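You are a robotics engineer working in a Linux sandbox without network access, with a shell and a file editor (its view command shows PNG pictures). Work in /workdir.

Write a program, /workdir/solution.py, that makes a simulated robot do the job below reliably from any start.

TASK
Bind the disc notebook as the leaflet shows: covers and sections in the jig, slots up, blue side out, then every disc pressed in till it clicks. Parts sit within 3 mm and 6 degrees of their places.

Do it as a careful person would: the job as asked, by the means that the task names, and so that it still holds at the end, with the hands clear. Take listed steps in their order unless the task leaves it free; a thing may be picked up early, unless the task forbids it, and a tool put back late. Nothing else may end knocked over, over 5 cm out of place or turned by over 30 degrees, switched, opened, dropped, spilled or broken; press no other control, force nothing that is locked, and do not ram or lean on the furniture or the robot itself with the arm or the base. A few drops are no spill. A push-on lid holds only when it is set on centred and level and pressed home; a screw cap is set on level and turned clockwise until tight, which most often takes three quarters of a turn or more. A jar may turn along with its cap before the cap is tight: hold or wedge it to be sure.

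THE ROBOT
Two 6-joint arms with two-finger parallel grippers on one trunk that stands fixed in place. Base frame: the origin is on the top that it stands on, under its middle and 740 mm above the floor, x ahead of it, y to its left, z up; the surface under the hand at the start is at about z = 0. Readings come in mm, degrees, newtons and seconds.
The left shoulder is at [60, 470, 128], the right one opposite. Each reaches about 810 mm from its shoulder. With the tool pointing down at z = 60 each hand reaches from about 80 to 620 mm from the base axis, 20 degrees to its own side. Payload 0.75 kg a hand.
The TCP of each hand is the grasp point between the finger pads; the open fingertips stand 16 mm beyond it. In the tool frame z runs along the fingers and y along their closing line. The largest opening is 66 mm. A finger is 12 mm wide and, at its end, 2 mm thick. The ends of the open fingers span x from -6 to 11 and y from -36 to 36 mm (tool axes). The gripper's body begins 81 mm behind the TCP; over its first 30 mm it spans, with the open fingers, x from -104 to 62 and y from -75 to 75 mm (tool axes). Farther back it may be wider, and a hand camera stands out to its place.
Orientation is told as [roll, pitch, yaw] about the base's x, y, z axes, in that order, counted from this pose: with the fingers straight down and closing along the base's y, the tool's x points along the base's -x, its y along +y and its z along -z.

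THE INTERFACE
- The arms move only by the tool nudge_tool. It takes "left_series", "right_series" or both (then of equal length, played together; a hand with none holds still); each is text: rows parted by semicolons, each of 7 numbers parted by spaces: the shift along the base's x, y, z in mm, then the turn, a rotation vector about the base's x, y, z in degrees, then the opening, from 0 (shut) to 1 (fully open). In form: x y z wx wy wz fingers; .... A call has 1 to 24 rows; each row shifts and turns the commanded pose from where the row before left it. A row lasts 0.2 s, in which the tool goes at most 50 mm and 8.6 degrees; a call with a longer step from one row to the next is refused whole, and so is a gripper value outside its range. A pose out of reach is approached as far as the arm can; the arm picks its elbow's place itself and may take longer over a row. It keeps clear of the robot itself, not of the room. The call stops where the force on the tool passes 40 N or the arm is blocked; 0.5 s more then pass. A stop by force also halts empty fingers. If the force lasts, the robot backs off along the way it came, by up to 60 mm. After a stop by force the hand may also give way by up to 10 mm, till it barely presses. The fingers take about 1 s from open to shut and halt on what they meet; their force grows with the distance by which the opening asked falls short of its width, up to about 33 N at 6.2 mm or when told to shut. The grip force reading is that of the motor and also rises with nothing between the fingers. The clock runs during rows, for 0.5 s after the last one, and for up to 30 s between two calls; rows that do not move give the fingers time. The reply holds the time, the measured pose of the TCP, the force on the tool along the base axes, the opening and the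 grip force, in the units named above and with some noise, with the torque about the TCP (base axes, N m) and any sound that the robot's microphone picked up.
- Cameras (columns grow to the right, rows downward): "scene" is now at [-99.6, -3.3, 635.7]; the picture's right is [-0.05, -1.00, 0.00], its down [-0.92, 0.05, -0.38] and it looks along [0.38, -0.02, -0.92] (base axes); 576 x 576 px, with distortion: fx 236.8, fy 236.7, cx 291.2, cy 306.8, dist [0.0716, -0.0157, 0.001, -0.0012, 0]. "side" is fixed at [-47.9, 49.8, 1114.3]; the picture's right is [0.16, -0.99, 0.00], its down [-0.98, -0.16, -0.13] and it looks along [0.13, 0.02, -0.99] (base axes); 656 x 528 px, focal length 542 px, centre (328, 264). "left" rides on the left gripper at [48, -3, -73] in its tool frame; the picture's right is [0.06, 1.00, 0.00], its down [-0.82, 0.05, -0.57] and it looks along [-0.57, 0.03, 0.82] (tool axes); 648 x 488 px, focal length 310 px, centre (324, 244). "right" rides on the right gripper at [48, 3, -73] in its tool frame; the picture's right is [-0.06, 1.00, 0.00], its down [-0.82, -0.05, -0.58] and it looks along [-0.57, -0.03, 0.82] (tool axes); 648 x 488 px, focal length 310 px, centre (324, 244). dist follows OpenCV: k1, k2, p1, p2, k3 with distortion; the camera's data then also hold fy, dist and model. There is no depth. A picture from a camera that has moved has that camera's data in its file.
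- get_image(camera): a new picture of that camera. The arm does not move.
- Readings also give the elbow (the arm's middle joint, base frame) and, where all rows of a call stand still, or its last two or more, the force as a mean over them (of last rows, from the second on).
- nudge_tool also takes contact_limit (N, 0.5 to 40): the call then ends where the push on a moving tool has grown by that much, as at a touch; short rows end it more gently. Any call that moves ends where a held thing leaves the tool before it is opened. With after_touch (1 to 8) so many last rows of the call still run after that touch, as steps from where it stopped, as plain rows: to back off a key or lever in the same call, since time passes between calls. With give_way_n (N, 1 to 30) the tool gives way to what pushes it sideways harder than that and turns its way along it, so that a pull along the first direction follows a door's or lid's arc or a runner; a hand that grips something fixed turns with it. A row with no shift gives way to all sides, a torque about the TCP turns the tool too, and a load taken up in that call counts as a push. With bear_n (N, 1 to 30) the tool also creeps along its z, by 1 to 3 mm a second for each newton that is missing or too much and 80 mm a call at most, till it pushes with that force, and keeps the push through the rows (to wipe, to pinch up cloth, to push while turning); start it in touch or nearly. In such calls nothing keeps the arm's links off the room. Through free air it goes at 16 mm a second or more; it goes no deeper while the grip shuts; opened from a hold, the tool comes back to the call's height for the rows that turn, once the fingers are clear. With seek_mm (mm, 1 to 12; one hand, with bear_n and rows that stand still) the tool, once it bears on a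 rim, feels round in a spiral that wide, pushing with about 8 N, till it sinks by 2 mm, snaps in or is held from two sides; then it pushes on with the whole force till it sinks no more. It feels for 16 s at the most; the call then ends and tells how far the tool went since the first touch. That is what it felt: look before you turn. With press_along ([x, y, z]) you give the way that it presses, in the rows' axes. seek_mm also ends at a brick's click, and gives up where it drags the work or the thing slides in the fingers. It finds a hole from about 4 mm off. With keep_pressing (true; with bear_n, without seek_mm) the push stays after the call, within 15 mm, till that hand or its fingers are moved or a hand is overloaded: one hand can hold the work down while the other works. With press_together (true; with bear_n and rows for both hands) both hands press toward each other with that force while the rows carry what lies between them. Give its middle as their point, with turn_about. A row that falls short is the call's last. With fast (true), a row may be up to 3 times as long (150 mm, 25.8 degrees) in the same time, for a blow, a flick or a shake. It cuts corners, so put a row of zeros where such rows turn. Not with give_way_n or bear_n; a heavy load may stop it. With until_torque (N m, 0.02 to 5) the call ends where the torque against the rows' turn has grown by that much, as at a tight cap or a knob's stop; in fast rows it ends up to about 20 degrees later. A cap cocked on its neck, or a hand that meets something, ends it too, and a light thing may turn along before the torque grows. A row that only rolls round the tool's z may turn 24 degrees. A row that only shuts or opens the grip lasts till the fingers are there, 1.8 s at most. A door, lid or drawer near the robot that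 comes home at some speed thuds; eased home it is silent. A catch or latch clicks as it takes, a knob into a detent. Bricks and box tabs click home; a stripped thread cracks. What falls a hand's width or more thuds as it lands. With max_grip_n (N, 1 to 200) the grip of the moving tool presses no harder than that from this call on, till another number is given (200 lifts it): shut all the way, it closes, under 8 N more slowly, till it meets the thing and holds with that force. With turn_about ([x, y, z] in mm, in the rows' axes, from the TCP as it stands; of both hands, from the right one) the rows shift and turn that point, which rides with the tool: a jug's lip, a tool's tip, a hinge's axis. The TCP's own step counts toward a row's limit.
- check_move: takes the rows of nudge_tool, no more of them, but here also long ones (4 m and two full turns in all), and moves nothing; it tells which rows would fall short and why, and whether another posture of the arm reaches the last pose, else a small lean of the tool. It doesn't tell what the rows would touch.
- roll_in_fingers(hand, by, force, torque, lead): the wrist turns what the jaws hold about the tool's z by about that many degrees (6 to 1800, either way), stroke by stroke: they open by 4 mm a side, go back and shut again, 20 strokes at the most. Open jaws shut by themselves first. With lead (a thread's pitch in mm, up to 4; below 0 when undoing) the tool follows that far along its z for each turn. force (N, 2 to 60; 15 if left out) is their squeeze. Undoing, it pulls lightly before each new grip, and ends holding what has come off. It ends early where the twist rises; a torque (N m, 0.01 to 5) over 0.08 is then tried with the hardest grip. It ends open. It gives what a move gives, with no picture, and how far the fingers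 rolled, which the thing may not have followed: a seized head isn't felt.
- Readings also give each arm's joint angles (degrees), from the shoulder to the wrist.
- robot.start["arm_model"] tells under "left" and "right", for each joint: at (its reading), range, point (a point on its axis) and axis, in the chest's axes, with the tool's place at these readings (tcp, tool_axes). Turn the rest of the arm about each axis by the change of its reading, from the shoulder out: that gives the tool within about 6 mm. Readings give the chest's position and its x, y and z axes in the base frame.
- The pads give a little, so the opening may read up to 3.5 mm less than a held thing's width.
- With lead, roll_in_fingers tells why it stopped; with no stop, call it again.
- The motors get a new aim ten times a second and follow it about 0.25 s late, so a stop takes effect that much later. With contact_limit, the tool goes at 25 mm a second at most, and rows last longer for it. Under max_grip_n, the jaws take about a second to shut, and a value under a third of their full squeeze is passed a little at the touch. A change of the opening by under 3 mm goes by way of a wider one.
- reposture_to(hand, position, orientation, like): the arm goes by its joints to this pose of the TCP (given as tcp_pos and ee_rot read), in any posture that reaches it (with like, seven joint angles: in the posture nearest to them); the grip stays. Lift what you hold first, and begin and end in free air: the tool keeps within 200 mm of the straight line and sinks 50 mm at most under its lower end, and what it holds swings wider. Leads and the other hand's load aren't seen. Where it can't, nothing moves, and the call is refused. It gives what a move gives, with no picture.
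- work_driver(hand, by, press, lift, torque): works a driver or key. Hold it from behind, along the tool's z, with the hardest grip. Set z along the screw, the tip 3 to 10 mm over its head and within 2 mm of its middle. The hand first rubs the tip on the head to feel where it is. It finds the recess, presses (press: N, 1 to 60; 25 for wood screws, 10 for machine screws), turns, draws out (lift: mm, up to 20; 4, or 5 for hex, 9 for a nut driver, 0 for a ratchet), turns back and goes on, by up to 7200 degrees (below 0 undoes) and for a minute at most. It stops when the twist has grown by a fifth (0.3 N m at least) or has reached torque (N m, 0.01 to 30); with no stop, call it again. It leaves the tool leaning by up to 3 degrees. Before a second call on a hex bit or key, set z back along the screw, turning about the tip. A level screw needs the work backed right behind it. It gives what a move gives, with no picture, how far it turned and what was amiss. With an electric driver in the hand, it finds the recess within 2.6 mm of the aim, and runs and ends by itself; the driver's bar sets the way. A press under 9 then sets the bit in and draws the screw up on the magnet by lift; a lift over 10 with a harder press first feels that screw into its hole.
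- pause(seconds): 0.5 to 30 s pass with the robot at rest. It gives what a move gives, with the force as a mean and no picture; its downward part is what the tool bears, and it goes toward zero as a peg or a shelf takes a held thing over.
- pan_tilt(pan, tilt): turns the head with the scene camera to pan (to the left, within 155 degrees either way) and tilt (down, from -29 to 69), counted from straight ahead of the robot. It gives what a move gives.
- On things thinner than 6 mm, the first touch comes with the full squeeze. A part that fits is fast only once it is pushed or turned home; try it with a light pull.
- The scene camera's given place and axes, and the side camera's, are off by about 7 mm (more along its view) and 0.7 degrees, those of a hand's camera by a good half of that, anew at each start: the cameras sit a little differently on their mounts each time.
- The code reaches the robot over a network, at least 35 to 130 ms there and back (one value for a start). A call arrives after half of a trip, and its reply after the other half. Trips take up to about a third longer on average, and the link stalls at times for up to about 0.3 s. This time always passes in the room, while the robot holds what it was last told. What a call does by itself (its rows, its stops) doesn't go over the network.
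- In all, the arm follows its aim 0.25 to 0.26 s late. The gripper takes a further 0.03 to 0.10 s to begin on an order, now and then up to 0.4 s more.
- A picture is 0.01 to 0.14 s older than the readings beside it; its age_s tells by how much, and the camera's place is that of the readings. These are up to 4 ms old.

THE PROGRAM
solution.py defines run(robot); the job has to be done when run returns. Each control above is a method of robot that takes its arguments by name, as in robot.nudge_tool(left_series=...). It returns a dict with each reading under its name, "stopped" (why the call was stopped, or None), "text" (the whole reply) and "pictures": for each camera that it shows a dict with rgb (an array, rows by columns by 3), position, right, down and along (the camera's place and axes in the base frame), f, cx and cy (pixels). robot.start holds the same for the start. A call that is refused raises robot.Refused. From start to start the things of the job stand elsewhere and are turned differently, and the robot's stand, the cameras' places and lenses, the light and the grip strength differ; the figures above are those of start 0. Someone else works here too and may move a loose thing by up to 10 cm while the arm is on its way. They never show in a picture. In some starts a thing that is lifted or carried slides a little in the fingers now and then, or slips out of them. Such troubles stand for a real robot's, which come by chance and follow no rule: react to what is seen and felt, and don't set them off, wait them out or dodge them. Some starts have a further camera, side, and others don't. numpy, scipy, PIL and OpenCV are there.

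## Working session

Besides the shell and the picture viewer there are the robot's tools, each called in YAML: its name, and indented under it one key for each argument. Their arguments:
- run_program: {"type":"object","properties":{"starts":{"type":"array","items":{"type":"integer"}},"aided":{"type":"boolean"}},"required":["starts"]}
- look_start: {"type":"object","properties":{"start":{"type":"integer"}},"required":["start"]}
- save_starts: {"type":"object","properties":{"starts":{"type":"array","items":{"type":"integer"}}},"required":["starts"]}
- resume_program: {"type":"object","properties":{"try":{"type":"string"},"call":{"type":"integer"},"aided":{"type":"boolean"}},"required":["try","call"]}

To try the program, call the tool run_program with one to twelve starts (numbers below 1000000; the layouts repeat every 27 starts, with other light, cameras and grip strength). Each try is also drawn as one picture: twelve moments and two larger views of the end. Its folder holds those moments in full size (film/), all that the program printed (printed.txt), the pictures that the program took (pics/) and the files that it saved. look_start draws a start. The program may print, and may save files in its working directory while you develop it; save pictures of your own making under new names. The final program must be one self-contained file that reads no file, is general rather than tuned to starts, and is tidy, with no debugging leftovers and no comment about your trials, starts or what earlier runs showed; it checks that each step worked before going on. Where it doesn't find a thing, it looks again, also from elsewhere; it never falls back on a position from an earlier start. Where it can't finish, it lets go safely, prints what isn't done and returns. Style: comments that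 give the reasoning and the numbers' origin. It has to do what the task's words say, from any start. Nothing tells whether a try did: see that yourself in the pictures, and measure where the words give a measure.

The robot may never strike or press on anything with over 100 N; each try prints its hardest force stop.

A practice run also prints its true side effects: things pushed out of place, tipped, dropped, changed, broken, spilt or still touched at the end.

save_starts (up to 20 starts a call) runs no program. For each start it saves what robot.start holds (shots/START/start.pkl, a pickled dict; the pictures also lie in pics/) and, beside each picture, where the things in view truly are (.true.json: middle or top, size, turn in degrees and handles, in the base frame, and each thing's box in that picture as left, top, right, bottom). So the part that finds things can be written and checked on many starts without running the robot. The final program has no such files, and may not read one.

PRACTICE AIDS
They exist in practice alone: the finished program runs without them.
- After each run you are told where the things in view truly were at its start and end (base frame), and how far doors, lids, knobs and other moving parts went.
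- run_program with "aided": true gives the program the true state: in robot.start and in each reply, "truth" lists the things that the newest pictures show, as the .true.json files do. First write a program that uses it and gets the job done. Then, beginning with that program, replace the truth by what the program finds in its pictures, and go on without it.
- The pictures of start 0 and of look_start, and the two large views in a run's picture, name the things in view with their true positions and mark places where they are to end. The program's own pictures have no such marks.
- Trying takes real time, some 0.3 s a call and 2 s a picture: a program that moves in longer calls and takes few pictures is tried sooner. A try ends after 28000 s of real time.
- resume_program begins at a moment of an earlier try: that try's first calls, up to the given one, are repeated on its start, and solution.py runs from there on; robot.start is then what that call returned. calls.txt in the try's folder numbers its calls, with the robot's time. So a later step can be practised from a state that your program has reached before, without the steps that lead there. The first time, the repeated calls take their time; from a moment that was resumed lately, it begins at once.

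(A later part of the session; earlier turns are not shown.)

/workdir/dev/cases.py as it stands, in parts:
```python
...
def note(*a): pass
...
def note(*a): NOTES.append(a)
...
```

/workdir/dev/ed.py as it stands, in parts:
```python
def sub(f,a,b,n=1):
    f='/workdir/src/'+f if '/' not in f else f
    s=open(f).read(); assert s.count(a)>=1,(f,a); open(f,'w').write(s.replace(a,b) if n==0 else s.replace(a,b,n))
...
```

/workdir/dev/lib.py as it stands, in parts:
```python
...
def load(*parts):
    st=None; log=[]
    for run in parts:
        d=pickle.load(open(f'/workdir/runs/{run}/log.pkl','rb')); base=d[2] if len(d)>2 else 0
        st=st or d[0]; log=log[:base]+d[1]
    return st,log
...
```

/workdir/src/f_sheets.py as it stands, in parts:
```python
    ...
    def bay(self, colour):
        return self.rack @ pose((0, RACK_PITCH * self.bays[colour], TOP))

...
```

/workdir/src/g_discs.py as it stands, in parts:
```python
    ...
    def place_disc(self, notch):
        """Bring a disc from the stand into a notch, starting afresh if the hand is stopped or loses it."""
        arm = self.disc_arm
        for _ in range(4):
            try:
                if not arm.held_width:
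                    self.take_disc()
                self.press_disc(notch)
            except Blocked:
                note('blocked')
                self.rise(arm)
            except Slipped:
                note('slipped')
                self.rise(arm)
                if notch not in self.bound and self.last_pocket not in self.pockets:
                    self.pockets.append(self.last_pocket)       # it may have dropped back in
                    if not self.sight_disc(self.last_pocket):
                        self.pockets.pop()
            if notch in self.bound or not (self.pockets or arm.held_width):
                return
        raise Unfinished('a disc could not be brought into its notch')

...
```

run_program:
  starts: [5000,5001,5003,5005,5008,5010,5012,5014,5018,5019,5022,5025]

```text
start 5000: the program ran to its end; ended at 810 s after 450 calls; force stops 0; side effects: none; picture: runs/031_start5000/film.png
truly, at the start (base frame, mm): black back cover middle [99.0, 255.0, 62.0], turned -77.0 degrees; yellow leaf section middle [144.0, 265.0, 62.0], turned -77.0 degrees; white leaf section middle [232.0, 285.0, 62.0], turned -77.0 degrees; pink leaf section middle [57.0, 246.0, 62.0], turned -77.0 degrees; blue front cover middle [190.0, 275.0, 62.0], turned -77.0 degrees; binding disc middle [-25.0, -210.0, 32.0], turned -58.0 degrees; binding disc middle [-4.0, -244.0, 32.0], turned -58.0 degrees; binding disc middle [17.0, -278.0, 32.0], turned -58.0 degrees; binding disc middle [38.0, -312.0, 32.0], turned -58.0 degrees; binding disc middle [44.0, -190.0, 32.0], turned -58.0 degrees; binding disc middle [66.0, -224.0, 32.0], turned -58.0 degrees; binding disc middle [87.0, -258.0, 32.0], turned -58.0 degrees; disc notebook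 leaflet middle [407.0, 18.0, 133.0], turned -91.0 degrees; sheet rack middle [144.0, 265.0, 21.0], turned -77.0 degrees; pen pot middle [510.0, 520.0, 49.0], turned -90.0 degrees; disc stand middle [35.0, -243.0, 11.0], turned -58.0 degrees
truly, at the end (base frame, mm): black back cover middle [167.0, 0.0, 62.0], turned -90.0 degrees; yellow leaf section middle [160.0, 0.0, 62.0], turned -90.0 degrees; white leaf section middle [154.0, 0.0, 62.0], turned -90.0 degrees; pink leaf section middle [148.0, 0.0, 62.0], turned -90.0 degrees; blue front cover middle [144.0, 0.0, 62.0], turned -90.0 degrees; binding disc middle [154.0, 75.0, 120.0], turned -90.0 degrees; binding disc middle [154.0, 25.0, 120.0], turned -90.0 degrees; binding disc middle [154.0, -25.0, 120.0], turned -90.0 degrees; binding disc middle [154.0, -50.0, 120.0], turned -90.0 degrees; binding disc middle [154.0, -75.0, 120.0], turned -90.0 degrees; binding disc middle [154.0, 50.0, 120.0], turned -90.0 degrees; binding disc middle [154.0, 0.0, 120.0], turned -90.0 degrees; left clip middle [489.0, -403.0, 64.0], turned to -0.0 degrees (shut 0.0, open 100.0); box lid middle [510.0, -500.0, 78.0], turned -78.0 degrees; sheet rack middle [144.0, 265.0, 21.0], turned -78.0 degrees; pen pot middle [510.0, 520.0, 49.0], turned -90.0 degrees
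truly, parts that move: left clip turns from 0 (shut) to 100 (open) degrees: -0 at the start, -0 to -0 on the way, -0 at the end
The notebook is bound: five sheets in order, blue side out, and seven discs clicked in.

start 5001: the program ran to its end; ended at 782 s after 450 calls; force stops 0; side effects: none; picture: runs/031_start5001/film.png
truly, at the start (base frame, mm): black back cover middle [107.0, 220.0, 62.0], turned -91.0 degrees; yellow leaf section middle [154.0, 219.0, 62.0], turned -91.0 degrees; white leaf section middle [244.0, 218.0, 62.0], turned -91.0 degrees; pink leaf section middle [64.0, 221.0, 62.0], turned -91.0 degrees; blue front cover middle [200.0, 219.0, 62.0], turned -91.0 degrees; binding disc middle [187.0, -246.0, 32.0], turned -97.0 degrees; binding disc middle [181.0, -286.0, 32.0], turned -97.0 degrees; binding disc middle [176.0, -326.0, 32.0], turned -97.0 degrees; binding disc middle [171.0, -365.0, 32.0], turned -97.0 degrees; binding disc middle [253.0, -275.0, 32.0], turned -97.0 degrees; binding disc middle [248.0, -315.0, 32.0], turned -97.0 degrees; binding disc middle [243.0, -354.0, 32.0], turned -97.0 degrees; disc notebook leaflet middle [441.0, 47.0, 133.0], turned -95.0 degrees; disc stand middle [212.0, -310.0, 11.0], turned -97.0 degrees; sheet rack middle [154.0, 219.0, 21.0], turned -91.0 degrees; left clip middle [539.0, -453.0, 64.0], turned to -0.0 degrees (shut 0.0, open 100.0)
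truly, at the end (base frame, mm): black back cover middle [216.0, -50.0, 62.0], turned -90.0 degrees; yellow leaf section middle [212.0, -50.0, 62.0], turned -90.0 degrees; white leaf section middle [205.0, -50.0, 62.0], turned -90.0 degrees; pink leaf section middle [198.0, -50.0, 62.0], turned -90.0 degrees; blue front cover middle [194.0, -50.0, 62.0], turned -90.0 degrees; binding disc middle [206.0, 25.0, 120.0], turned -90.0 degrees; binding disc middle [206.0, -25.0, 120.0], turned -90.0 degrees; binding disc middle [205.0, -75.0, 120.0], turned -90.0 degrees; binding disc middle [205.0, -100.0, 120.0], turned -90.0 degrees; binding disc middle [205.0, -125.0, 120.0], turned -90.0 degrees; binding disc middle [206.0, 0.0, 120.0], turned -90.0 degrees; binding disc middle [205.0, -50.0, 120.0], turned -90.0 degrees; disc stand middle [216.0, -310.0, 11.0], turned -100.0 degrees; sheet rack middle [153.0, 219.0, 21.0], turned -91.0 degrees; left clip middle [539.0, -453.0, 64.0], turned to -0.0 degrees (shut 0.0, open 100.0); box lid middle [560.0, -550.0, 78.0], turned -78.0 degrees
truly, parts that move: left clip turns from 0 (shut) to 100 (open) degrees: -0 at the start, -0 to -0 on the way, -0 at the end
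The notebook is bound: five sheets in order, blue side out, and seven discs clicked in.

start 5003: the program ran to its end; ended at 787 s after 440 calls; force stops 0; side effects: none; picture: runs/031_start5003/film.png
truly, at the start (base frame, mm): black back cover middle [95.0, 271.0, 62.0], turned -88.0 degrees; yellow leaf section middle [141.0, 273.0, 62.0], turned -88.0 degrees; white leaf section middle [231.0, 276.0, 62.0], turned -88.0 degrees; pink leaf section middle [51.0, 269.0, 62.0], turned -88.0 degrees; blue front cover middle [187.0, 275.0, 62.0], turned -88.0 degrees; binding disc middle [22.0, -194.0, 32.0], turned -118.0 degrees; binding disc middle [3.0, -229.0, 32.0], turned -118.0 degrees; binding disc middle [-16.0, -264.0, 32.0], turned -118.0 degrees; binding disc middle [-35.0, -299.0, 32.0], turned -118.0 degrees; binding disc middle [74.0, -244.0, 32.0], turned -118.0 degrees; binding disc middle [55.0, -280.0, 32.0], turned -118.0 degrees; binding disc middle [36.0, -315.0, 32.0], turned -118.0 degrees; box lid middle [510.0, -500.0, 78.0], turned -78.0 degrees; disc notebook leaflet middle [411.0, 89.0, 133.0], turned -98.0 degrees; left clip middle [489.0, -403.0, 64.0], turned to -0.0 degrees (shut 0.0, open 100.0); clip box middle [510.0, -500.0, 38.0], turned -78.0 degrees
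truly, at the end (base frame, mm): black back cover middle [166.0, 1.0, 62.0], turned -90.0 degrees; yellow leaf section middle [162.0, 1.0, 62.0], turned -90.0 degrees; white leaf section middle [154.0, 0.0, 62.0], turned -90.0 degrees; pink leaf section middle [148.0, 0.0, 62.0], turned -90.0 degrees; blue front cover middle [144.0, 0.0, 62.0], turned -90.0 degrees; binding disc middle [154.0, -75.0, 120.0], turned -90.0 degrees; binding disc middle [154.0, 75.0, 120.0], turned -90.0 degrees; binding disc middle [154.0, 25.0, 120.0], turned -90.0 degrees; binding disc middle [154.0, 0.0, 120.0], turned -90.0 degrees; binding disc middle [154.0, 50.0, 120.0], turned -90.0 degrees; binding disc middle [154.0, -25.0, 120.0], turned -90.0 degrees; binding disc middle [154.0, -50.0, 120.0], turned -90.0 degrees; left clip middle [489.0, -403.0, 64.0], turned to -0.0 degrees (shut 0.0, open 100.0); box lid middle [510.0, -500.0, 78.0], turned -78.0 degrees; sheet rack middle [141.0, 273.0, 21.0], turned -88.0 degrees; pen pot middle [510.0, 520.0, 49.0], turned -90.0 degrees
truly, parts that move: left clip turns from 0 (shut) to 100 (open) degrees: -0 at the start, -0 to -0 on the way, -0 at the end; right clip turns from 0 (shut) to 100 (open) degrees: -0 at the start, -0 to -0 on the way, -0 at the end
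The notebook is bound: five sheets in order, blue side out, and seven discs clicked in.

start 5005: the program ran to its end; ended at 778 s after 430 calls; force stops 0; side effects: none; picture: runs/031_start5005/film.png
truly, at the start (base frame, mm): black back cover middle [122.0, 258.0, 62.0], turned -89.0 degrees; yellow leaf section middle [168.0, 258.0, 62.0], turned -89.0 degrees; white leaf section middle [258.0, 259.0, 62.0], turned -89.0 degrees; pink leaf section middle [78.0, 257.0, 62.0], turned -89.0 degrees; blue front cover middle [214.0, 259.0, 62.0], turned -89.0 degrees; binding disc middle [178.0, -183.0, 32.0], turned -108.0 degrees; binding disc middle [166.0, -221.0, 32.0], turned -108.0 degrees; binding disc middle [153.0, -259.0, 32.0], turned -108.0 degrees; binding disc middle [141.0, -297.0, 32.0], turned -108.0 degrees; binding disc middle [238.0, -224.0, 32.0], turned -108.0 degrees; binding disc middle [226.0, -262.0, 32.0], turned -108.0 degrees; binding disc middle [214.0, -300.0, 32.0], turned -108.0 degrees; disc notebook leaflet middle [476.0, 7.0, 133.0], turned -77.0 degrees; sheet rack middle [168.0, 258.0, 21.0], turned -89.0 degrees; disc stand middle [192.0, -251.0, 11.0], turned -108.0 degrees; left clip middle [540.0, -403.0, 64.0], turned to -0.0 degrees (shut 0.0, open 100.0)
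truly, at the end (base frame, mm): black back cover middle [215.0, 1.0, 62.0], turned -90.0 degrees; yellow leaf section middle [211.0, 1.0, 62.0], turned -90.0 degrees; white leaf section middle [204.0, 0.0, 62.0], turned -90.0 degrees; pink leaf section middle [198.0, 0.0, 62.0], turned -90.0 degrees; blue front cover middle [194.0, 0.0, 62.0], turned -90.0 degrees; binding disc middle [204.0, -75.0, 120.0], turned -90.0 degrees; binding disc middle [204.0, 50.0, 120.0], turned -90.0 degrees; binding disc middle [204.0, 0.0, 120.0], turned -90.0 degrees; binding disc middle [204.0, -50.0, 120.0], turned -90.0 degrees; binding disc middle [204.0, 75.0, 120.0], turned -90.0 degrees; binding disc middle [204.0, 25.0, 120.0], turned -90.0 degrees; binding disc middle [204.0, -25.0, 120.0], turned -90.0 degrees; disc stand middle [192.0, -250.0, 11.0], turned -108.0 degrees; sheet rack middle [168.0, 258.0, 21.0], turned -89.0 degrees; left clip middle [540.0, -403.0, 64.0], turned to -0.0 degrees (shut 0.0, open 100.0); box lid middle [560.0, -500.0, 78.0], turned -78.0 degrees
truly, parts that move: left clip turns from 0 (shut) to 100 (open) degrees: -0 at the start, -0 to -0 on the way, -0 at the end
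The notebook is bound: five sheets in order, blue side out, and seven discs clicked in.

start 5008: the program ran to its end; ended at 918 s after 490 calls; force stops 0; side effects: none; picture: runs/031_start5008/film.png
truly, at the start (base frame, mm): black back cover middle [94.0, 230.0, 62.0], turned -79.0 degrees; yellow leaf section middle [139.0, 238.0, 62.0], turned -79.0 degrees; white leaf section middle [228.0, 255.0, 62.0], turned -79.0 degrees; pink leaf section middle [51.0, 222.0, 62.0], turned -79.0 degrees; blue front cover middle [185.0, 247.0, 62.0], turned -79.0 degrees; binding disc middle [37.0, -128.0, 32.0], turned -97.0 degrees; binding disc middle [32.0, -168.0, 32.0], turned -97.0 degrees; binding disc middle [27.0, -207.0, 32.0], turned -97.0 degrees; binding disc middle [23.0, -247.0, 32.0], turned -97.0 degrees; binding disc middle [104.0, -156.0, 32.0], turned -97.0 degrees; binding disc middle [99.0, -196.0, 32.0], turned -97.0 degrees; binding disc middle [94.0, -236.0, 32.0], turned -97.0 degrees; disc notebook leaflet middle [449.0, 36.0, 133.0], turned -71.0 degrees; pen pot middle [560.0, 470.0, 49.0], turned -90.0 degrees; sheet rack middle [139.0, 238.0, 21.0], turned -79.0 degrees; disc stand middle [63.0, -191.0, 11.0], turned -97.0 degrees
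truly, at the end (base frame, mm): black back cover middle [215.0, -50.0, 62.0], turned -90.0 degrees; yellow leaf section middle [211.0, -50.0, 62.0], turned -90.0 degrees; white leaf section middle [204.0, -50.0, 62.0], turned -90.0 degrees; pink leaf section middle [198.0, -50.0, 62.0], turned -90.0 degrees; blue front cover middle [194.0, -50.0, 62.0], turned -90.0 degrees; binding disc middle [204.0, -125.0, 120.0], turned -90.0 degrees; binding disc middle [204.0, 0.0, 120.0], turned -90.0 degrees; binding disc middle [204.0, -50.0, 120.0], turned -90.0 degrees; binding disc middle [204.0, -100.0, 120.0], turned -90.0 degrees; binding disc middle [204.0, 25.0, 120.0], turned -90.0 degrees; binding disc middle [204.0, -25.0, 120.0], turned -90.0 degrees; binding disc middle [204.0, -75.0, 120.0], turned -90.0 degrees; left clip middle [540.0, -453.0, 64.0], turned to -0.0 degrees (shut 0.0, open 100.0); sheet rack middle [139.0, 238.0, 21.0], turned -79.0 degrees; box lid middle [560.0, -550.0, 78.0], turned -78.0 degrees; pen pot middle [560.0, 470.0, 49.0], turned -90.0 degrees
truly, parts that move: left clip turns from 0 (shut) to 100 (open) degrees: -0 at the start, -0 to -0 on the way, -0 at the end
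The notebook is bound: five sheets in order, blue side out, and seven discs clicked in.

start 5010: the program ran to its end; ended at 905 s after 508 calls; force stops 0; side effects: none; picture: runs/031_start5010/film.png
truly, at the start (base frame, mm): black back cover middle [79.0, 219.0, 62.0], turned -82.0 degrees; yellow leaf section middle [125.0, 225.0, 62.0], turned -82.0 degrees; white leaf section middle [215.0, 238.0, 62.0], turned -82.0 degrees; pink leaf section middle [36.0, 213.0, 62.0], turned -82.0 degrees; blue front cover middle [171.0, 232.0, 62.0], turned -82.0 degrees; binding disc middle [135.0, -222.0, 32.0], turned -120.0 degrees; binding disc middle [115.0, -257.0, 32.0], turned -120.0 degrees; binding disc middle [95.0, -291.0, 32.0], turned -120.0 degrees; binding disc middle [75.0, -326.0, 32.0], turned -120.0 degrees; binding disc middle [186.0, -274.0, 32.0], turned -120.0 degrees; binding disc middle [166.0, -309.0, 32.0], turned -120.0 degrees; binding disc middle [146.0, -343.0, 32.0], turned -120.0 degrees; disc notebook leaflet middle [455.0, 17.0, 133.0], turned -76.0 degrees; disc stand middle [134.0, -291.0, 11.0], turned -120.0 degrees; left clip middle [539.0, -453.0, 64.0], turned to -0.0 degrees (shut 0.0, open 100.0); sheet rack middle [125.0, 225.0, 21.0], turned -82.0 degrees
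truly, at the end (base frame, mm): black back cover middle [216.0, -50.0, 62.0], turned -90.0 degrees; yellow leaf section middle [211.0, -50.0, 62.0], turned -90.0 degrees; white leaf section middle [204.0, -50.0, 62.0], turned -90.0 degrees; pink leaf section middle [198.0, -50.0, 62.0], turned -90.0 degrees; blue front cover middle [194.0, -50.0, 62.0], turned -90.0 degrees; binding disc middle [204.0, -125.0, 120.0], turned -90.0 degrees; binding disc middle [204.0, 0.0, 120.0], turned -90.0 degrees; binding disc middle [204.0, -50.0, 120.0], turned -90.0 degrees; binding disc middle [204.0, -100.0, 120.0], turned -90.0 degrees; binding disc middle [204.0, 25.0, 120.0], turned -90.0 degrees; binding disc middle [204.0, -25.0, 120.0], turned -90.0 degrees; binding disc middle [204.0, -75.0, 120.0], turned -90.0 degrees; disc stand middle [137.0, -270.0, 11.0], turned -115.0 degrees; left clip middle [539.0, -453.0, 64.0], turned to -0.0 degrees (shut 0.0, open 100.0); sheet rack middle [126.0, 226.0, 21.0], turned -82.0 degrees; box lid middle [560.0, -550.0, 78.0], turned -78.0 degrees
truly, parts that move: left clip turns from 0 (shut) to 100 (open) degrees: -0 at the start, -0 to -0 on the way, -0 at the end
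The notebook is bound: five sheets in order, blue side out, and seven discs clicked in.

start 5012: the program ran to its end; ended at 894 s after 488 calls; force stops 0; side effects: none; picture: runs/031_start5012/film.png
truly, at the start (base frame, mm): black back cover middle [38.0, 217.0, 62.0], turned -98.0 degrees; yellow leaf section middle [84.0, 211.0, 62.0], turned -98.0 degrees; white leaf section middle [173.0, 198.0, 62.0], turned -98.0 degrees; pink leaf section middle [-5.0, 223.0, 62.0], turned -98.0 degrees; blue front cover middle [130.0, 204.0, 62.0], turned -98.0 degrees; binding disc middle [9.0, -207.0, 32.0], turned -103.0 degrees; binding disc middle [0.0, -246.0, 32.0], turned -103.0 degrees; binding disc middle [-9.0, -285.0, 32.0], turned -103.0 degrees; binding disc middle [-18.0, -324.0, 32.0], turned -103.0 degrees; binding disc middle [73.0, -242.0, 32.0], turned -103.0 degrees; binding disc middle [64.0, -281.0, 32.0], turned -103.0 degrees; binding disc middle [55.0, -320.0, 32.0], turned -103.0 degrees; disc notebook leaflet middle [353.0, 10.0, 133.0], turned -94.0 degrees; left clip middle [439.0, -453.0, 64.0], turned to -0.0 degrees (shut 0.0, open 100.0); box lid middle [460.0, -550.0, 78.0], turned -78.0 degrees; clip box middle [460.0, -550.0, 38.0], turned -78.0 degrees
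truly, at the end (base frame, mm): black back cover middle [116.0, -50.0, 62.0], turned -90.0 degrees; yellow leaf section middle [112.0, -50.0, 62.0], turned -90.0 degrees; white leaf section middle [106.0, -50.0, 62.0], turned -90.0 degrees; pink leaf section middle [98.0, -50.0, 62.0], turned -90.0 degrees; blue front cover middle [94.0, -50.0, 62.0], turned -90.0 degrees; binding disc middle [106.0, -125.0, 120.0], turned -91.0 degrees; binding disc middle [106.0, 25.0, 120.0], turned -90.0 degrees; binding disc middle [106.0, -25.0, 120.0], turned -90.0 degrees; binding disc middle [106.0, -75.0, 120.0], turned -90.0 degrees; binding disc middle [106.0, 0.0, 120.0], turned -91.0 degrees; binding disc middle [106.0, -50.0, 120.0], turned -90.0 degrees; binding disc middle [106.0, -100.0, 120.0], turned -90.0 degrees; left clip middle [439.0, -453.0, 64.0], turned to -0.0 degrees (shut 0.0, open 100.0); box lid middle [460.0, -550.0, 78.0], turned -78.0 degrees; pen pot middle [460.0, 470.0, 49.0], turned -90.0 degrees; clip box middle [460.0, -550.0, 38.0], turned -78.0 degrees
truly, parts that move: left clip turns from 0 (shut) to 100 (open) degrees: -0 at the start, -0 to -0 on the way, -0 at the end
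The notebook is bound: five sheets in order, blue side out, and seven discs clicked in.

start 5014: the program ran to its end; ended at 856 s after 460 calls; force stops 0; side effects: none; picture: runs/031_start5014/film.png
truly, at the start (base frame, mm): black back cover middle [106.0, 210.0, 62.0], turned -64.0 degrees; yellow leaf section middle [147.0, 231.0, 62.0], turned -64.0 degrees; white leaf section middle [228.0, 270.0, 62.0], turned -64.0 degrees; pink leaf section middle [67.0, 191.0, 62.0], turned -64.0 degrees; blue front cover middle [189.0, 251.0, 62.0], turned -64.0 degrees; binding disc middle [50.0, -214.0, 32.0], turned -112.0 degrees; binding disc middle [35.0, -251.0, 32.0], turned -112.0 degrees; binding disc middle [20.0, -288.0, 32.0], turned -112.0 degrees; binding disc middle [5.0, -325.0, 32.0], turned -112.0 degrees; binding disc middle [108.0, -258.0, 32.0], turned -112.0 degrees; binding disc middle [93.0, -295.0, 32.0], turned -112.0 degrees; binding disc middle [78.0, -333.0, 32.0], turned -112.0 degrees; disc notebook leaflet middle [432.0, -33.0, 133.0], turned -83.0 degrees; sheet rack middle [147.0, 231.0, 21.0], turned -64.0 degrees; disc stand middle [59.0, -282.0, 11.0], turned -112.0 degrees; left clip middle [539.0, -453.0, 64.0], turned to -0.0 degrees (shut 0.0, open 100.0)
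truly, at the end (base frame, mm): black back cover middle [217.0, -50.0, 62.0], turned -90.0 degrees; yellow leaf section middle [210.0, -50.0, 62.0], turned -90.0 degrees; white leaf section middle [204.0, -50.0, 62.0], turned -90.0 degrees; pink leaf section middle [198.0, -50.0, 62.0], turned -90.0 degrees; blue front cover middle [194.0, -50.0, 62.0], turned -90.0 degrees; binding disc middle [204.0, -125.0, 120.0], turned -91.0 degrees; binding disc middle [204.0, 25.0, 120.0], turned -91.0 degrees; binding disc middle [204.0, -25.0, 120.0], turned -91.0 degrees; binding disc middle [204.0, -75.0, 120.0], turned -90.0 degrees; binding disc middle [204.0, 0.0, 120.0], turned -91.0 degrees; binding disc middle [204.0, -50.0, 120.0], turned -90.0 degrees; binding disc middle [204.0, -100.0, 120.0], turned -90.0 degrees; left clip middle [539.0, -453.0, 64.0], turned to -0.0 degrees (shut 0.0, open 100.0); sheet rack middle [148.0, 231.0, 21.0], turned -64.0 degrees; box lid middle [560.0, -550.0, 78.0], turned -78.0 degrees; pen pot middle [560.0, 470.0, 49.0], turned -90.0 degrees
truly, parts that move: left clip turns from 0 (shut) to 100 (open) degrees: -0 at the start, -0 to -0 on the way, -0 at the end
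The notebook is bound: five sheets in order, blue side out, and seven discs clicked in.

start 5018: the program ran to its end; ended at 234 s after 142 calls; force stops 0; side effects: none; picture: runs/031_start5018/film.png
truly, at the start (base frame, mm): black back cover middle [64.0, 213.0, 62.0], turned -59.0 degrees; yellow leaf section middle [104.0, 237.0, 62.0], turned -59.0 degrees; white leaf section middle [181.0, 283.0, 62.0], turned -59.0 degrees; pink leaf section middle [27.0, 191.0, 62.0], turned -59.0 degrees; blue front cover middle [144.0, 261.0, 62.0], turned -59.0 degrees; binding disc middle [197.0, -226.0, 32.0], turned -92.0 degrees; binding disc middle [196.0, -266.0, 32.0], turned -92.0 degrees; binding disc middle [195.0, -306.0, 32.0], turned -92.0 degrees; binding disc middle [194.0, -346.0, 32.0], turned -92.0 degrees; binding disc middle [267.0, -248.0, 32.0], turned -92.0 degrees; binding disc middle [266.0, -288.0, 32.0], turned -92.0 degrees; binding disc middle [264.0, -328.0, 32.0], turned -92.0 degrees; disc notebook leaflet middle [460.0, -167.0, 133.0], turned -75.0 degrees; disc stand middle [229.0, -287.0, 11.0], turned -92.0 degrees; left clip middle [539.0, -453.0, 64.0], turned to -0.0 degrees (shut 0.0, open 100.0); sheet rack middle [104.0, 237.0, 21.0], turned -59.0 degrees
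truly, at the end (base frame, mm): black back cover middle [217.0, -50.0, 62.0], turned -90.0 degrees; yellow leaf section middle [63.0, 222.0, 61.0], turned -59.0 degrees; white leaf section middle [181.0, 283.0, 62.0], turned -59.0 degrees; pink leaf section middle [25.0, 190.0, 62.0], turned -59.0 degrees; blue front cover middle [143.0, 260.0, 62.0], turned -59.0 degrees; binding disc middle [197.0, -226.0, 32.0], turned -92.0 degrees; binding disc middle [196.0, -266.0, 32.0], turned -92.0 degrees; binding disc middle [195.0, -306.0, 32.0], turned -92.0 degrees; binding disc middle [194.0, -346.0, 32.0], turned -92.0 degrees; binding disc middle [267.0, -248.0, 32.0], turned -92.0 degrees; binding disc middle [266.0, -288.0, 32.0], turned -92.0 degrees; binding disc middle [264.0, -328.0, 32.0], turned -92.0 degrees; disc stand middle [229.0, -287.0, 11.0], turned -92.0 degrees; left clip middle [539.0, -453.0, 64.0], turned to -0.0 degrees (shut 0.0, open 100.0); sheet rack middle [104.0, 237.0, 21.0], turned -59.0 degrees; box lid middle [560.0, -550.0, 78.0], turned -78.0 degrees
truly, parts that move: left clip turns from 0 (shut) to 100 (open) degrees: -0 at the start, -0 to -0 on the way, -0 at the end
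Not done: the rack was not found. Sheets not in the jig: yellow, white, pink, blue; discs not pressed in: 7.

start 5019: the program ran to its end; ended at 892 s after 492 calls; force stops 0; side effects: none; picture: runs/031_start5019/film.png
truly, at the start (base frame, mm): black back cover middle [45.0, 194.0, 62.0], turned -81.0 degrees; yellow leaf section middle [91.0, 202.0, 62.0], turned -81.0 degrees; white leaf section middle [180.0, 215.0, 62.0], turned -81.0 degrees; pink leaf section middle [2.0, 188.0, 62.0], turned -81.0 degrees; blue front cover middle [137.0, 209.0, 62.0], turned -81.0 degrees; binding disc middle [59.0, -202.0, 32.0], turned -72.0 degrees; binding disc middle [71.0, -240.0, 32.0], turned -72.0 degrees; binding disc middle [84.0, -278.0, 32.0], turned -72.0 degrees; binding disc middle [96.0, -316.0, 32.0], turned -72.0 degrees; binding disc middle [132.0, -199.0, 32.0], turned -72.0 degrees; binding disc middle [144.0, -237.0, 32.0], turned -72.0 degrees; binding disc middle [156.0, -275.0, 32.0], turned -72.0 degrees; disc notebook leaflet middle [458.0, 18.0, 133.0], turned -88.0 degrees; disc stand middle [110.0, -248.0, 11.0], turned -72.0 degrees; left clip middle [539.0, -453.0, 64.0], turned to -0.0 degrees (shut 0.0, open 100.0); sheet rack middle [91.0, 202.0, 21.0], turned -81.0 degrees
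truly, at the end (base frame, mm): black back cover middle [215.0, -50.0, 62.0], turned -90.0 degrees; yellow leaf section middle [211.0, -50.0, 62.0], turned -90.0 degrees; white leaf section middle [204.0, -50.0, 62.0], turned -90.0 degrees; pink leaf section middle [198.0, -50.0, 62.0], turned -90.0 degrees; blue front cover middle [194.0, -50.0, 62.0], turned -90.0 degrees; binding disc middle [204.0, 25.0, 120.0], turned -90.0 degrees; binding disc middle [204.0, -25.0, 120.0], turned -90.0 degrees; binding disc middle [204.0, -75.0, 120.0], turned -90.0 degrees; binding disc middle [204.0, -100.0, 120.0], turned -90.0 degrees; binding disc middle [204.0, -125.0, 120.0], turned -90.0 degrees; binding disc middle [204.0, 0.0, 120.0], turned -90.0 degrees; binding disc middle [204.0, -50.0, 120.0], turned -90.0 degrees; left clip middle [539.0, -453.0, 64.0], turned to -0.0 degrees (shut 0.0, open 100.0); disc stand middle [105.0, -231.0, 11.0], turned -74.0 degrees; box lid middle [560.0, -550.0, 78.0], turned -78.0 degrees; pen pot middle [560.0, 470.0, 49.0], turned -90.0 degrees
truly, parts that move: left clip turns from 0 (shut) to 100 (open) degrees: -0 at the start, -0 to -0 on the way, -0 at the end
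The notebook is bound: five sheets in order, blue side out, and seven discs clicked in.

start 5022: the program ran to its end; ended at 802 s after 458 calls; force stops 0; side effects: none; picture: runs/031_start5022/film.png
truly, at the start (base frame, mm): black back cover middle [48.0, 201.0, 62.0], turned -86.0 degrees; yellow leaf section middle [94.0, 204.0, 62.0], turned -86.0 degrees; white leaf section middle [184.0, 210.0, 62.0], turned -86.0 degrees; pink leaf section middle [4.0, 198.0, 62.0], turned -86.0 degrees; blue front cover middle [140.0, 207.0, 62.0], turned -86.0 degrees; binding disc middle [72.0, -222.0, 32.0], turned -111.0 degrees; binding disc middle [58.0, -259.0, 32.0], turned -111.0 degrees; binding disc middle [43.0, -296.0, 32.0], turned -111.0 degrees; binding disc middle [29.0, -334.0, 32.0], turned -111.0 degrees; binding disc middle [130.0, -266.0, 32.0], turned -111.0 degrees; binding disc middle [116.0, -303.0, 32.0], turned -111.0 degrees; binding disc middle [101.0, -340.0, 32.0], turned -111.0 degrees; disc notebook leaflet middle [472.0, -106.0, 133.0], turned -105.0 degrees; disc stand middle [82.0, -290.0, 11.0], turned -111.0 degrees; left clip middle [539.0, -453.0, 64.0], turned to -0.0 degrees (shut 0.0, open 100.0); sheet rack middle [94.0, 204.0, 21.0], turned -86.0 degrees
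truly, at the end (base frame, mm): black back cover middle [216.0, -50.0, 62.0], turned -90.0 degrees; yellow leaf section middle [212.0, -50.0, 62.0], turned -90.0 degrees; white leaf section middle [206.0, -50.0, 62.0], turned -90.0 degrees; pink leaf section middle [199.0, -50.0, 62.0], turned -90.0 degrees; blue front cover middle [195.0, -50.0, 62.0], turned -90.0 degrees; binding disc middle [205.0, -125.0, 120.0], turned -90.0 degrees; binding disc middle [206.0, 0.0, 120.0], turned -91.0 degrees; binding disc middle [206.0, -50.0, 120.0], turned -90.0 degrees; binding disc middle [205.0, -100.0, 120.0], turned -90.0 degrees; binding disc middle [206.0, 25.0, 120.0], turned -91.0 degrees; binding disc middle [206.0, -25.0, 120.0], turned -90.0 degrees; binding disc middle [205.0, -75.0, 120.0], turned -90.0 degrees; left clip middle [539.0, -453.0, 64.0], turned to -0.0 degrees (shut 0.0, open 100.0); disc stand middle [88.0, -273.0, 11.0], turned -106.0 degrees; box lid middle [560.0, -550.0, 78.0], turned -78.0 degrees; pen pot middle [560.0, 470.0, 49.0], turned -90.0 degrees
truly, parts that move: left clip turns from 0 (shut) to 100 (open) degrees: -0 at the start, -0 to -0 on the way, -0 at the end
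The notebook is bound: five sheets in order, blue side out, and seven discs clicked in.

start 5025: the program ran to its end; ended at 790 s after 434 calls; force stops 0; side effects: none; picture: runs/031_start5025/film.png
truly, at the start (base frame, mm): black back cover middle [149.0, 211.0, 62.0], turned -67.0 degrees; yellow leaf section middle [191.0, 229.0, 62.0], turned -67.0 degrees; white leaf section middle [274.0, 264.0, 62.0], turned -67.0 degrees; pink leaf section middle [108.0, 194.0, 62.0], turned -67.0 degrees; blue front cover middle [234.0, 247.0, 62.0], turned -67.0 degrees; binding disc middle [45.0, -199.0, 32.0], turned -72.0 degrees; binding disc middle [57.0, -237.0, 32.0], turned -72.0 degrees; binding disc middle [70.0, -275.0, 32.0], turned -72.0 degrees; binding disc middle [82.0, -313.0, 32.0], turned -72.0 degrees; binding disc middle [118.0, -196.0, 32.0], turned -72.0 degrees; binding disc middle [130.0, -234.0, 32.0], turned -72.0 degrees; binding disc middle [143.0, -272.0, 32.0], turned -72.0 degrees; disc notebook leaflet middle [393.0, -125.0, 133.0], turned -97.0 degrees; sheet rack middle [191.0, 229.0, 21.0], turned -67.0 degrees; disc stand middle [96.0, -245.0, 11.0], turned -72.0 degrees; left clip middle [540.0, -453.0, 64.0], turned to -0.0 degrees (shut 0.0, open 100.0)
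truly, at the end (base frame, mm): black back cover middle [217.0, -50.0, 62.0], turned -90.0 degrees; yellow leaf section middle [210.0, -49.0, 62.0], turned -90.0 degrees; white leaf section middle [204.0, -49.0, 62.0], turned -90.0 degrees; pink leaf section middle [198.0, -49.0, 62.0], turned -90.0 degrees; blue front cover middle [194.0, -49.0, 62.0], turned -90.0 degrees; binding disc middle [204.0, 26.0, 120.0], turned -90.0 degrees; binding disc middle [204.0, -24.0, 120.0], turned -90.0 degrees; binding disc middle [204.0, -74.0, 120.0], turned -90.0 degrees; binding disc middle [204.0, -99.0, 120.0], turned -90.0 degrees; binding disc middle [204.0, -124.0, 120.0], turned -90.0 degrees; binding disc middle [204.0, 1.0, 120.0], turned -90.0 degrees; binding disc middle [204.0, -49.0, 120.0], turned -90.0 degrees; sheet rack middle [191.0, 229.0, 21.0], turned -67.0 degrees; left clip middle [540.0, -453.0, 64.0], turned to -0.0 degrees (shut 0.0, open 100.0); box lid middle [560.0, -550.0, 78.0], turned -78.0 degrees; disc stand middle [94.0, -239.0, 11.0], turned -73.0 degrees
truly, parts that move: left clip turns from 0 (shut) to 100 (open) degrees: -0 at the start, -0 to -0 on the way, -0 at the end
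The notebook is bound: five sheets in order, blue side out, and seven discs clicked in.
```

View /workdir/runs/031_start5018/film.png

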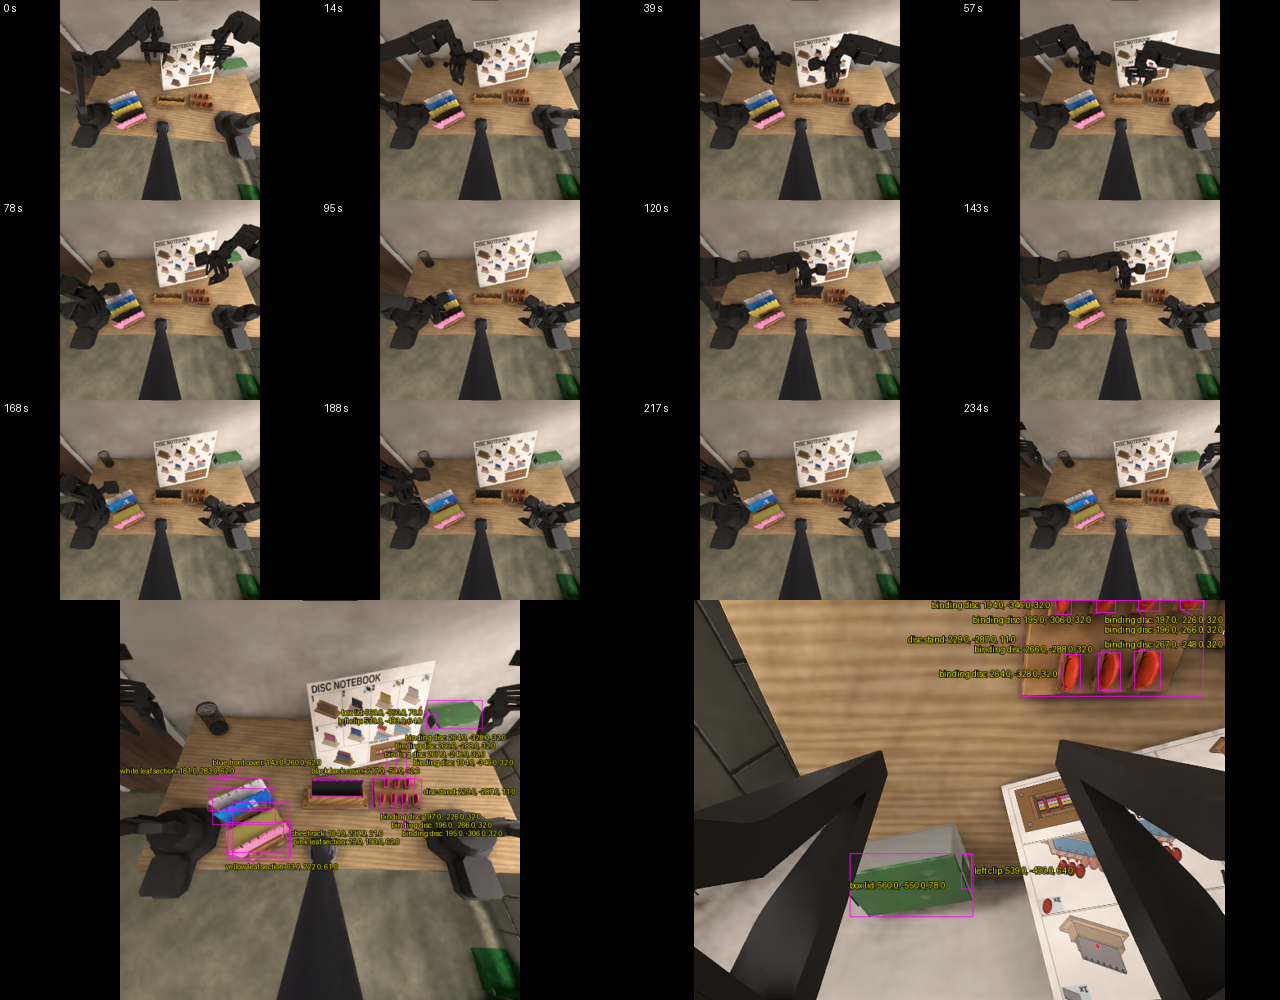

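```bash
cd /workdir; sed -n 85,145p runs/031_start5018/calls.txt | cut -c1-220; ls runs/031_start5018/pics | tail -30
```

```text
85 133.7 s nudge_tool
86 135.4 s nudge_tool
87 137.2 s nudge_tool
88 139.0 s nudge_tool
89 140.4 s nudge_tool
90 142.7 s nudge_tool
91 142.8 s get_image
92 147.1 s nudge_tool
93 147.2 s get_image
94 148.6 s nudge_tool
95 148.6 s get_image
96 151.1 s nudge_tool
97 153.6 s nudge_tool
98 153.7 s get_image
99 155.1 s nudge_tool
100 156.5 s nudge_tool
101 157.8 s nudge_tool
102 159.6 s nudge_tool
103 162.8 s nudge_tool
104 164.1 s nudge_tool
105 165.3 s nudge_tool
106 166.1 s reposture_to
107 166.2 s get_image
108 168.0 s nudge_tool
109 168.0 s get_image
110 169.4 s nudge_tool
111 169.5 s get_image
112 173.8 s nudge_tool
113 177.2 s nudge_tool
114 177.2 s get_image
115 181.1 s nudge_tool
116 182.5 s nudge_tool
117 182.6 s get_image
118 183.9 s nudge_tool
119 184.0 s get_image
120 188.1 s nudge_tool
121 191.5 s nudge_tool
122 191.6 s get_image
123 195.5 s nudge_tool
124 196.9 s nudge_tool
125 196.9 s get_image
126 198.3 s nudge_tool
127 198.4 s get_image
128 202.9 s nudge_tool
129 206.3 s nudge_tool
130 206.3 s get_image
131 210.3 s nudge_tool
132 211.6 s nudge_tool
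133 211.7 s get_image
134 213.1 s nudge_tool
135 213.1 s get_image
136 217.3 s nudge_tool
137 220.7 s nudge_tool
138 220.8 s get_image
139 224.7 s nudge_tool
140 228.1 s nudge_tool
141 230.7 s nudge_tool
142 233.8 s nudge_tool
117_left.json
117_left.png
121_left.json
121_left.png
131_right.json
131_right.png
133_left.json
133_left.png
136_left.json
136_left.png
140_scene.json
140_scene.png
143_left.json
143_left.png
145_left.json
145_left.png
149_scene.json
149_scene.png
152_left.json
152_left.png
154_left.json
154_left.png
158_scene.json
158_scene.png
161_left.json
161_left.png
163_left.json
163_left.png
167_scene.json
167_scene.png
```

```bash
cd /workdir; ls runs/031_start5018/pics | grep png | tr '\n' ' '; python3 - <<'E'
import cv2,numpy as np
d='/workdir/runs/031_start5018/pics/'
ims=[cv2.imread(d+f) for f in ('121_left.png','133_left.png','136_left.png')]
s=cv2.imread(d+'140_scene.png')[230:400,90:316]; ims.append(cv2.resize(s,(648,488),interpolation=cv2.INTER_CUBIC))
cv2.imwrite('/workdir/pics/z.png',np.vstack([np.hstack(ims[:2]),np.hstack(ims[2:])]))
E
```

```text
000_left.png 000_right.png 000_scene.png 000_side.png 007_scene.png 008_left.png 011_left.png 013_left.png 015_left.png 018_left.png 020_left.png 023_left.png 025_left.png 027_left.png 030_right.png 032_right.png 035_right.png 037_right.png 039_right.png 042_right.png 044_right.png 047_right.png 049_right.png 052_right.png 054_right.png 057_right.png 061_left.png 063_left.png 066_left.png 068_right.png 071_left.png 073_left.png 078_left.png 089_right.png 096_right.png 113_right.png 115_left.png 117_left.png 121_left.png 131_right.png 133_left.png 136_left.png 140_scene.png 143_left.png 145_left.png 149_scene.png 152_left.png 154_left.png 158_scene.png 161_left.png 163_left.png 167_scene.png 
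```

View /workdir/pics/z.png

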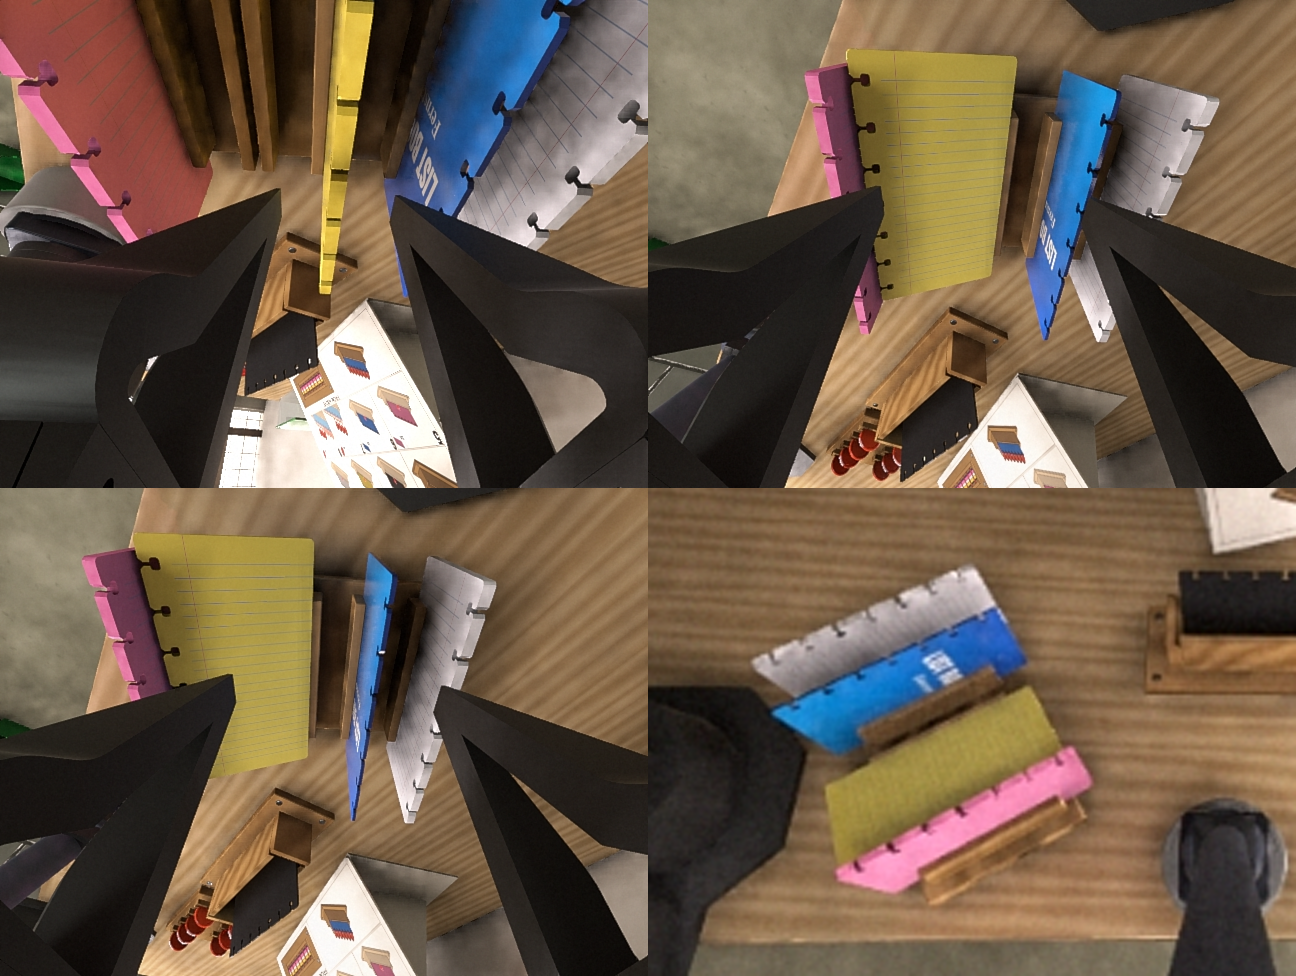

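```bash
cd /workdir; cat > /tmp/e.py <<'E'
exec(open('/workdir/dev/ed.py').read())
sub('f_sheets.py',"""                note('slipped')
                # It falls straight down: into the jig, or back into its bay, where the next try looks for it.
""","""                note('slipped')
                print(f'The {colour} sheet slipped out of the hand.')
                # It can be saved where it has dropped into the jig, or back into its bay.
""")
sub('g_discs.py',"""                note('slipped')
""","""                note('slipped')
                print('A disc slipped out of the hand.')
""")
E
python3 /tmp/e.py; python3 dev/final.py; grep -n "Slipped" solution.py; python3 - <<'E'
import json,glob
for f in ['/workdir/shots/0/pics/000_scene.true.json']:
    print(json.dumps(json.load(open(f)))[:1500])
E
head -c 1500 runs/031_start5018/pics/133_left.json
```

```text
1675 lines; longest 120
27:class Slipped(Unfinished):
269:            raise Slipped(f'a part slipped out of the {self.side} hand')
1403:            except Slipped:
1602:            except Slipped:
{"time_s": 0.0, "things": [{"name": "black back cover", "centre": [48.0, 201.0, 62.0], "size": [178.0, 2.0, 100.0], "yaw": -86.0, "tilt": 2, "foot_top_z": [12.0, 112.0], "box": [151, 333, 243, 352]}, {"name": "yellow leaf section", "centre": [94.0, 204.0, 62.0], "size": [178.0, 6.0, 100.0], "yaw": -86.0, "tilt": 0, "foot_top_z": [12.0, 112.0], "box": [154, 312, 242, 336]}, {"name": "white leaf section", "centre": [184.0, 210.0, 62.0], "size": [178.0, 6.0, 100.0], "yaw": -86.0, "tilt": 0, "foot_top_z": [12.0, 112.0], "box": [158, 278, 241, 303]}, {"name": "pink leaf section", "centre": [4.0, 198.0, 62.0], "size": [178.0, 6.0, 100.0], "yaw": -86.0, "tilt": 0, "foot_top_z": [12.0, 112.0], "box": [149, 350, 244, 370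]}, {"name": "blue front cover", "centre": [140.0, 207.0, 62.0], "size": [178.0, 2.0, 100.0], "yaw": -86.0, "tilt": 2, "foot_top_z": [12.0, 112.0], "box": [156, 295, 241, 318]}, {"name": "binding disc", "centre": [72.0, -222.0, 32.0], "size": [5.0, 36.0, 36.0], "yaw": -111.0, "tilt": 4, "foot_top_z": [13.0, 51.0], "box": [365, 321, 372, 333]}, {"name": "binding disc", "centre": [58.0, -259.0, 32.0], "size": [5.0, 36.0, 36.0], "yaw": -111.0, "tilt": 4, "foot_top_z": [13.0, 51.0], "box": [381, 325, 388, 338]}, {"name": "binding disc", "centre": [43.0, -296.0, 32.0], "size": [5.0, 36.0, 36.0], "yaw": -111.0, "tilt": 4, "foot_top_z": [13.0, 51.0], "box": [396, 330, 404, 343]}, {"name": "binding disc", "centre": [29.0, -334.0, 32.0], "size": [5.0, 36.0, 36.0], "yaw": -111.0
{"position": [35.8, 312.7, 266.4], "right": [0.8308, 0.5541, 0.0514], "down": [0.4176, -0.6817, 0.6007], "along": [0.3679, -0.4776, -0.7978], "f": 309.5, "cx": 324.0, "cy": 244.0, "age_s": 0.029}
```

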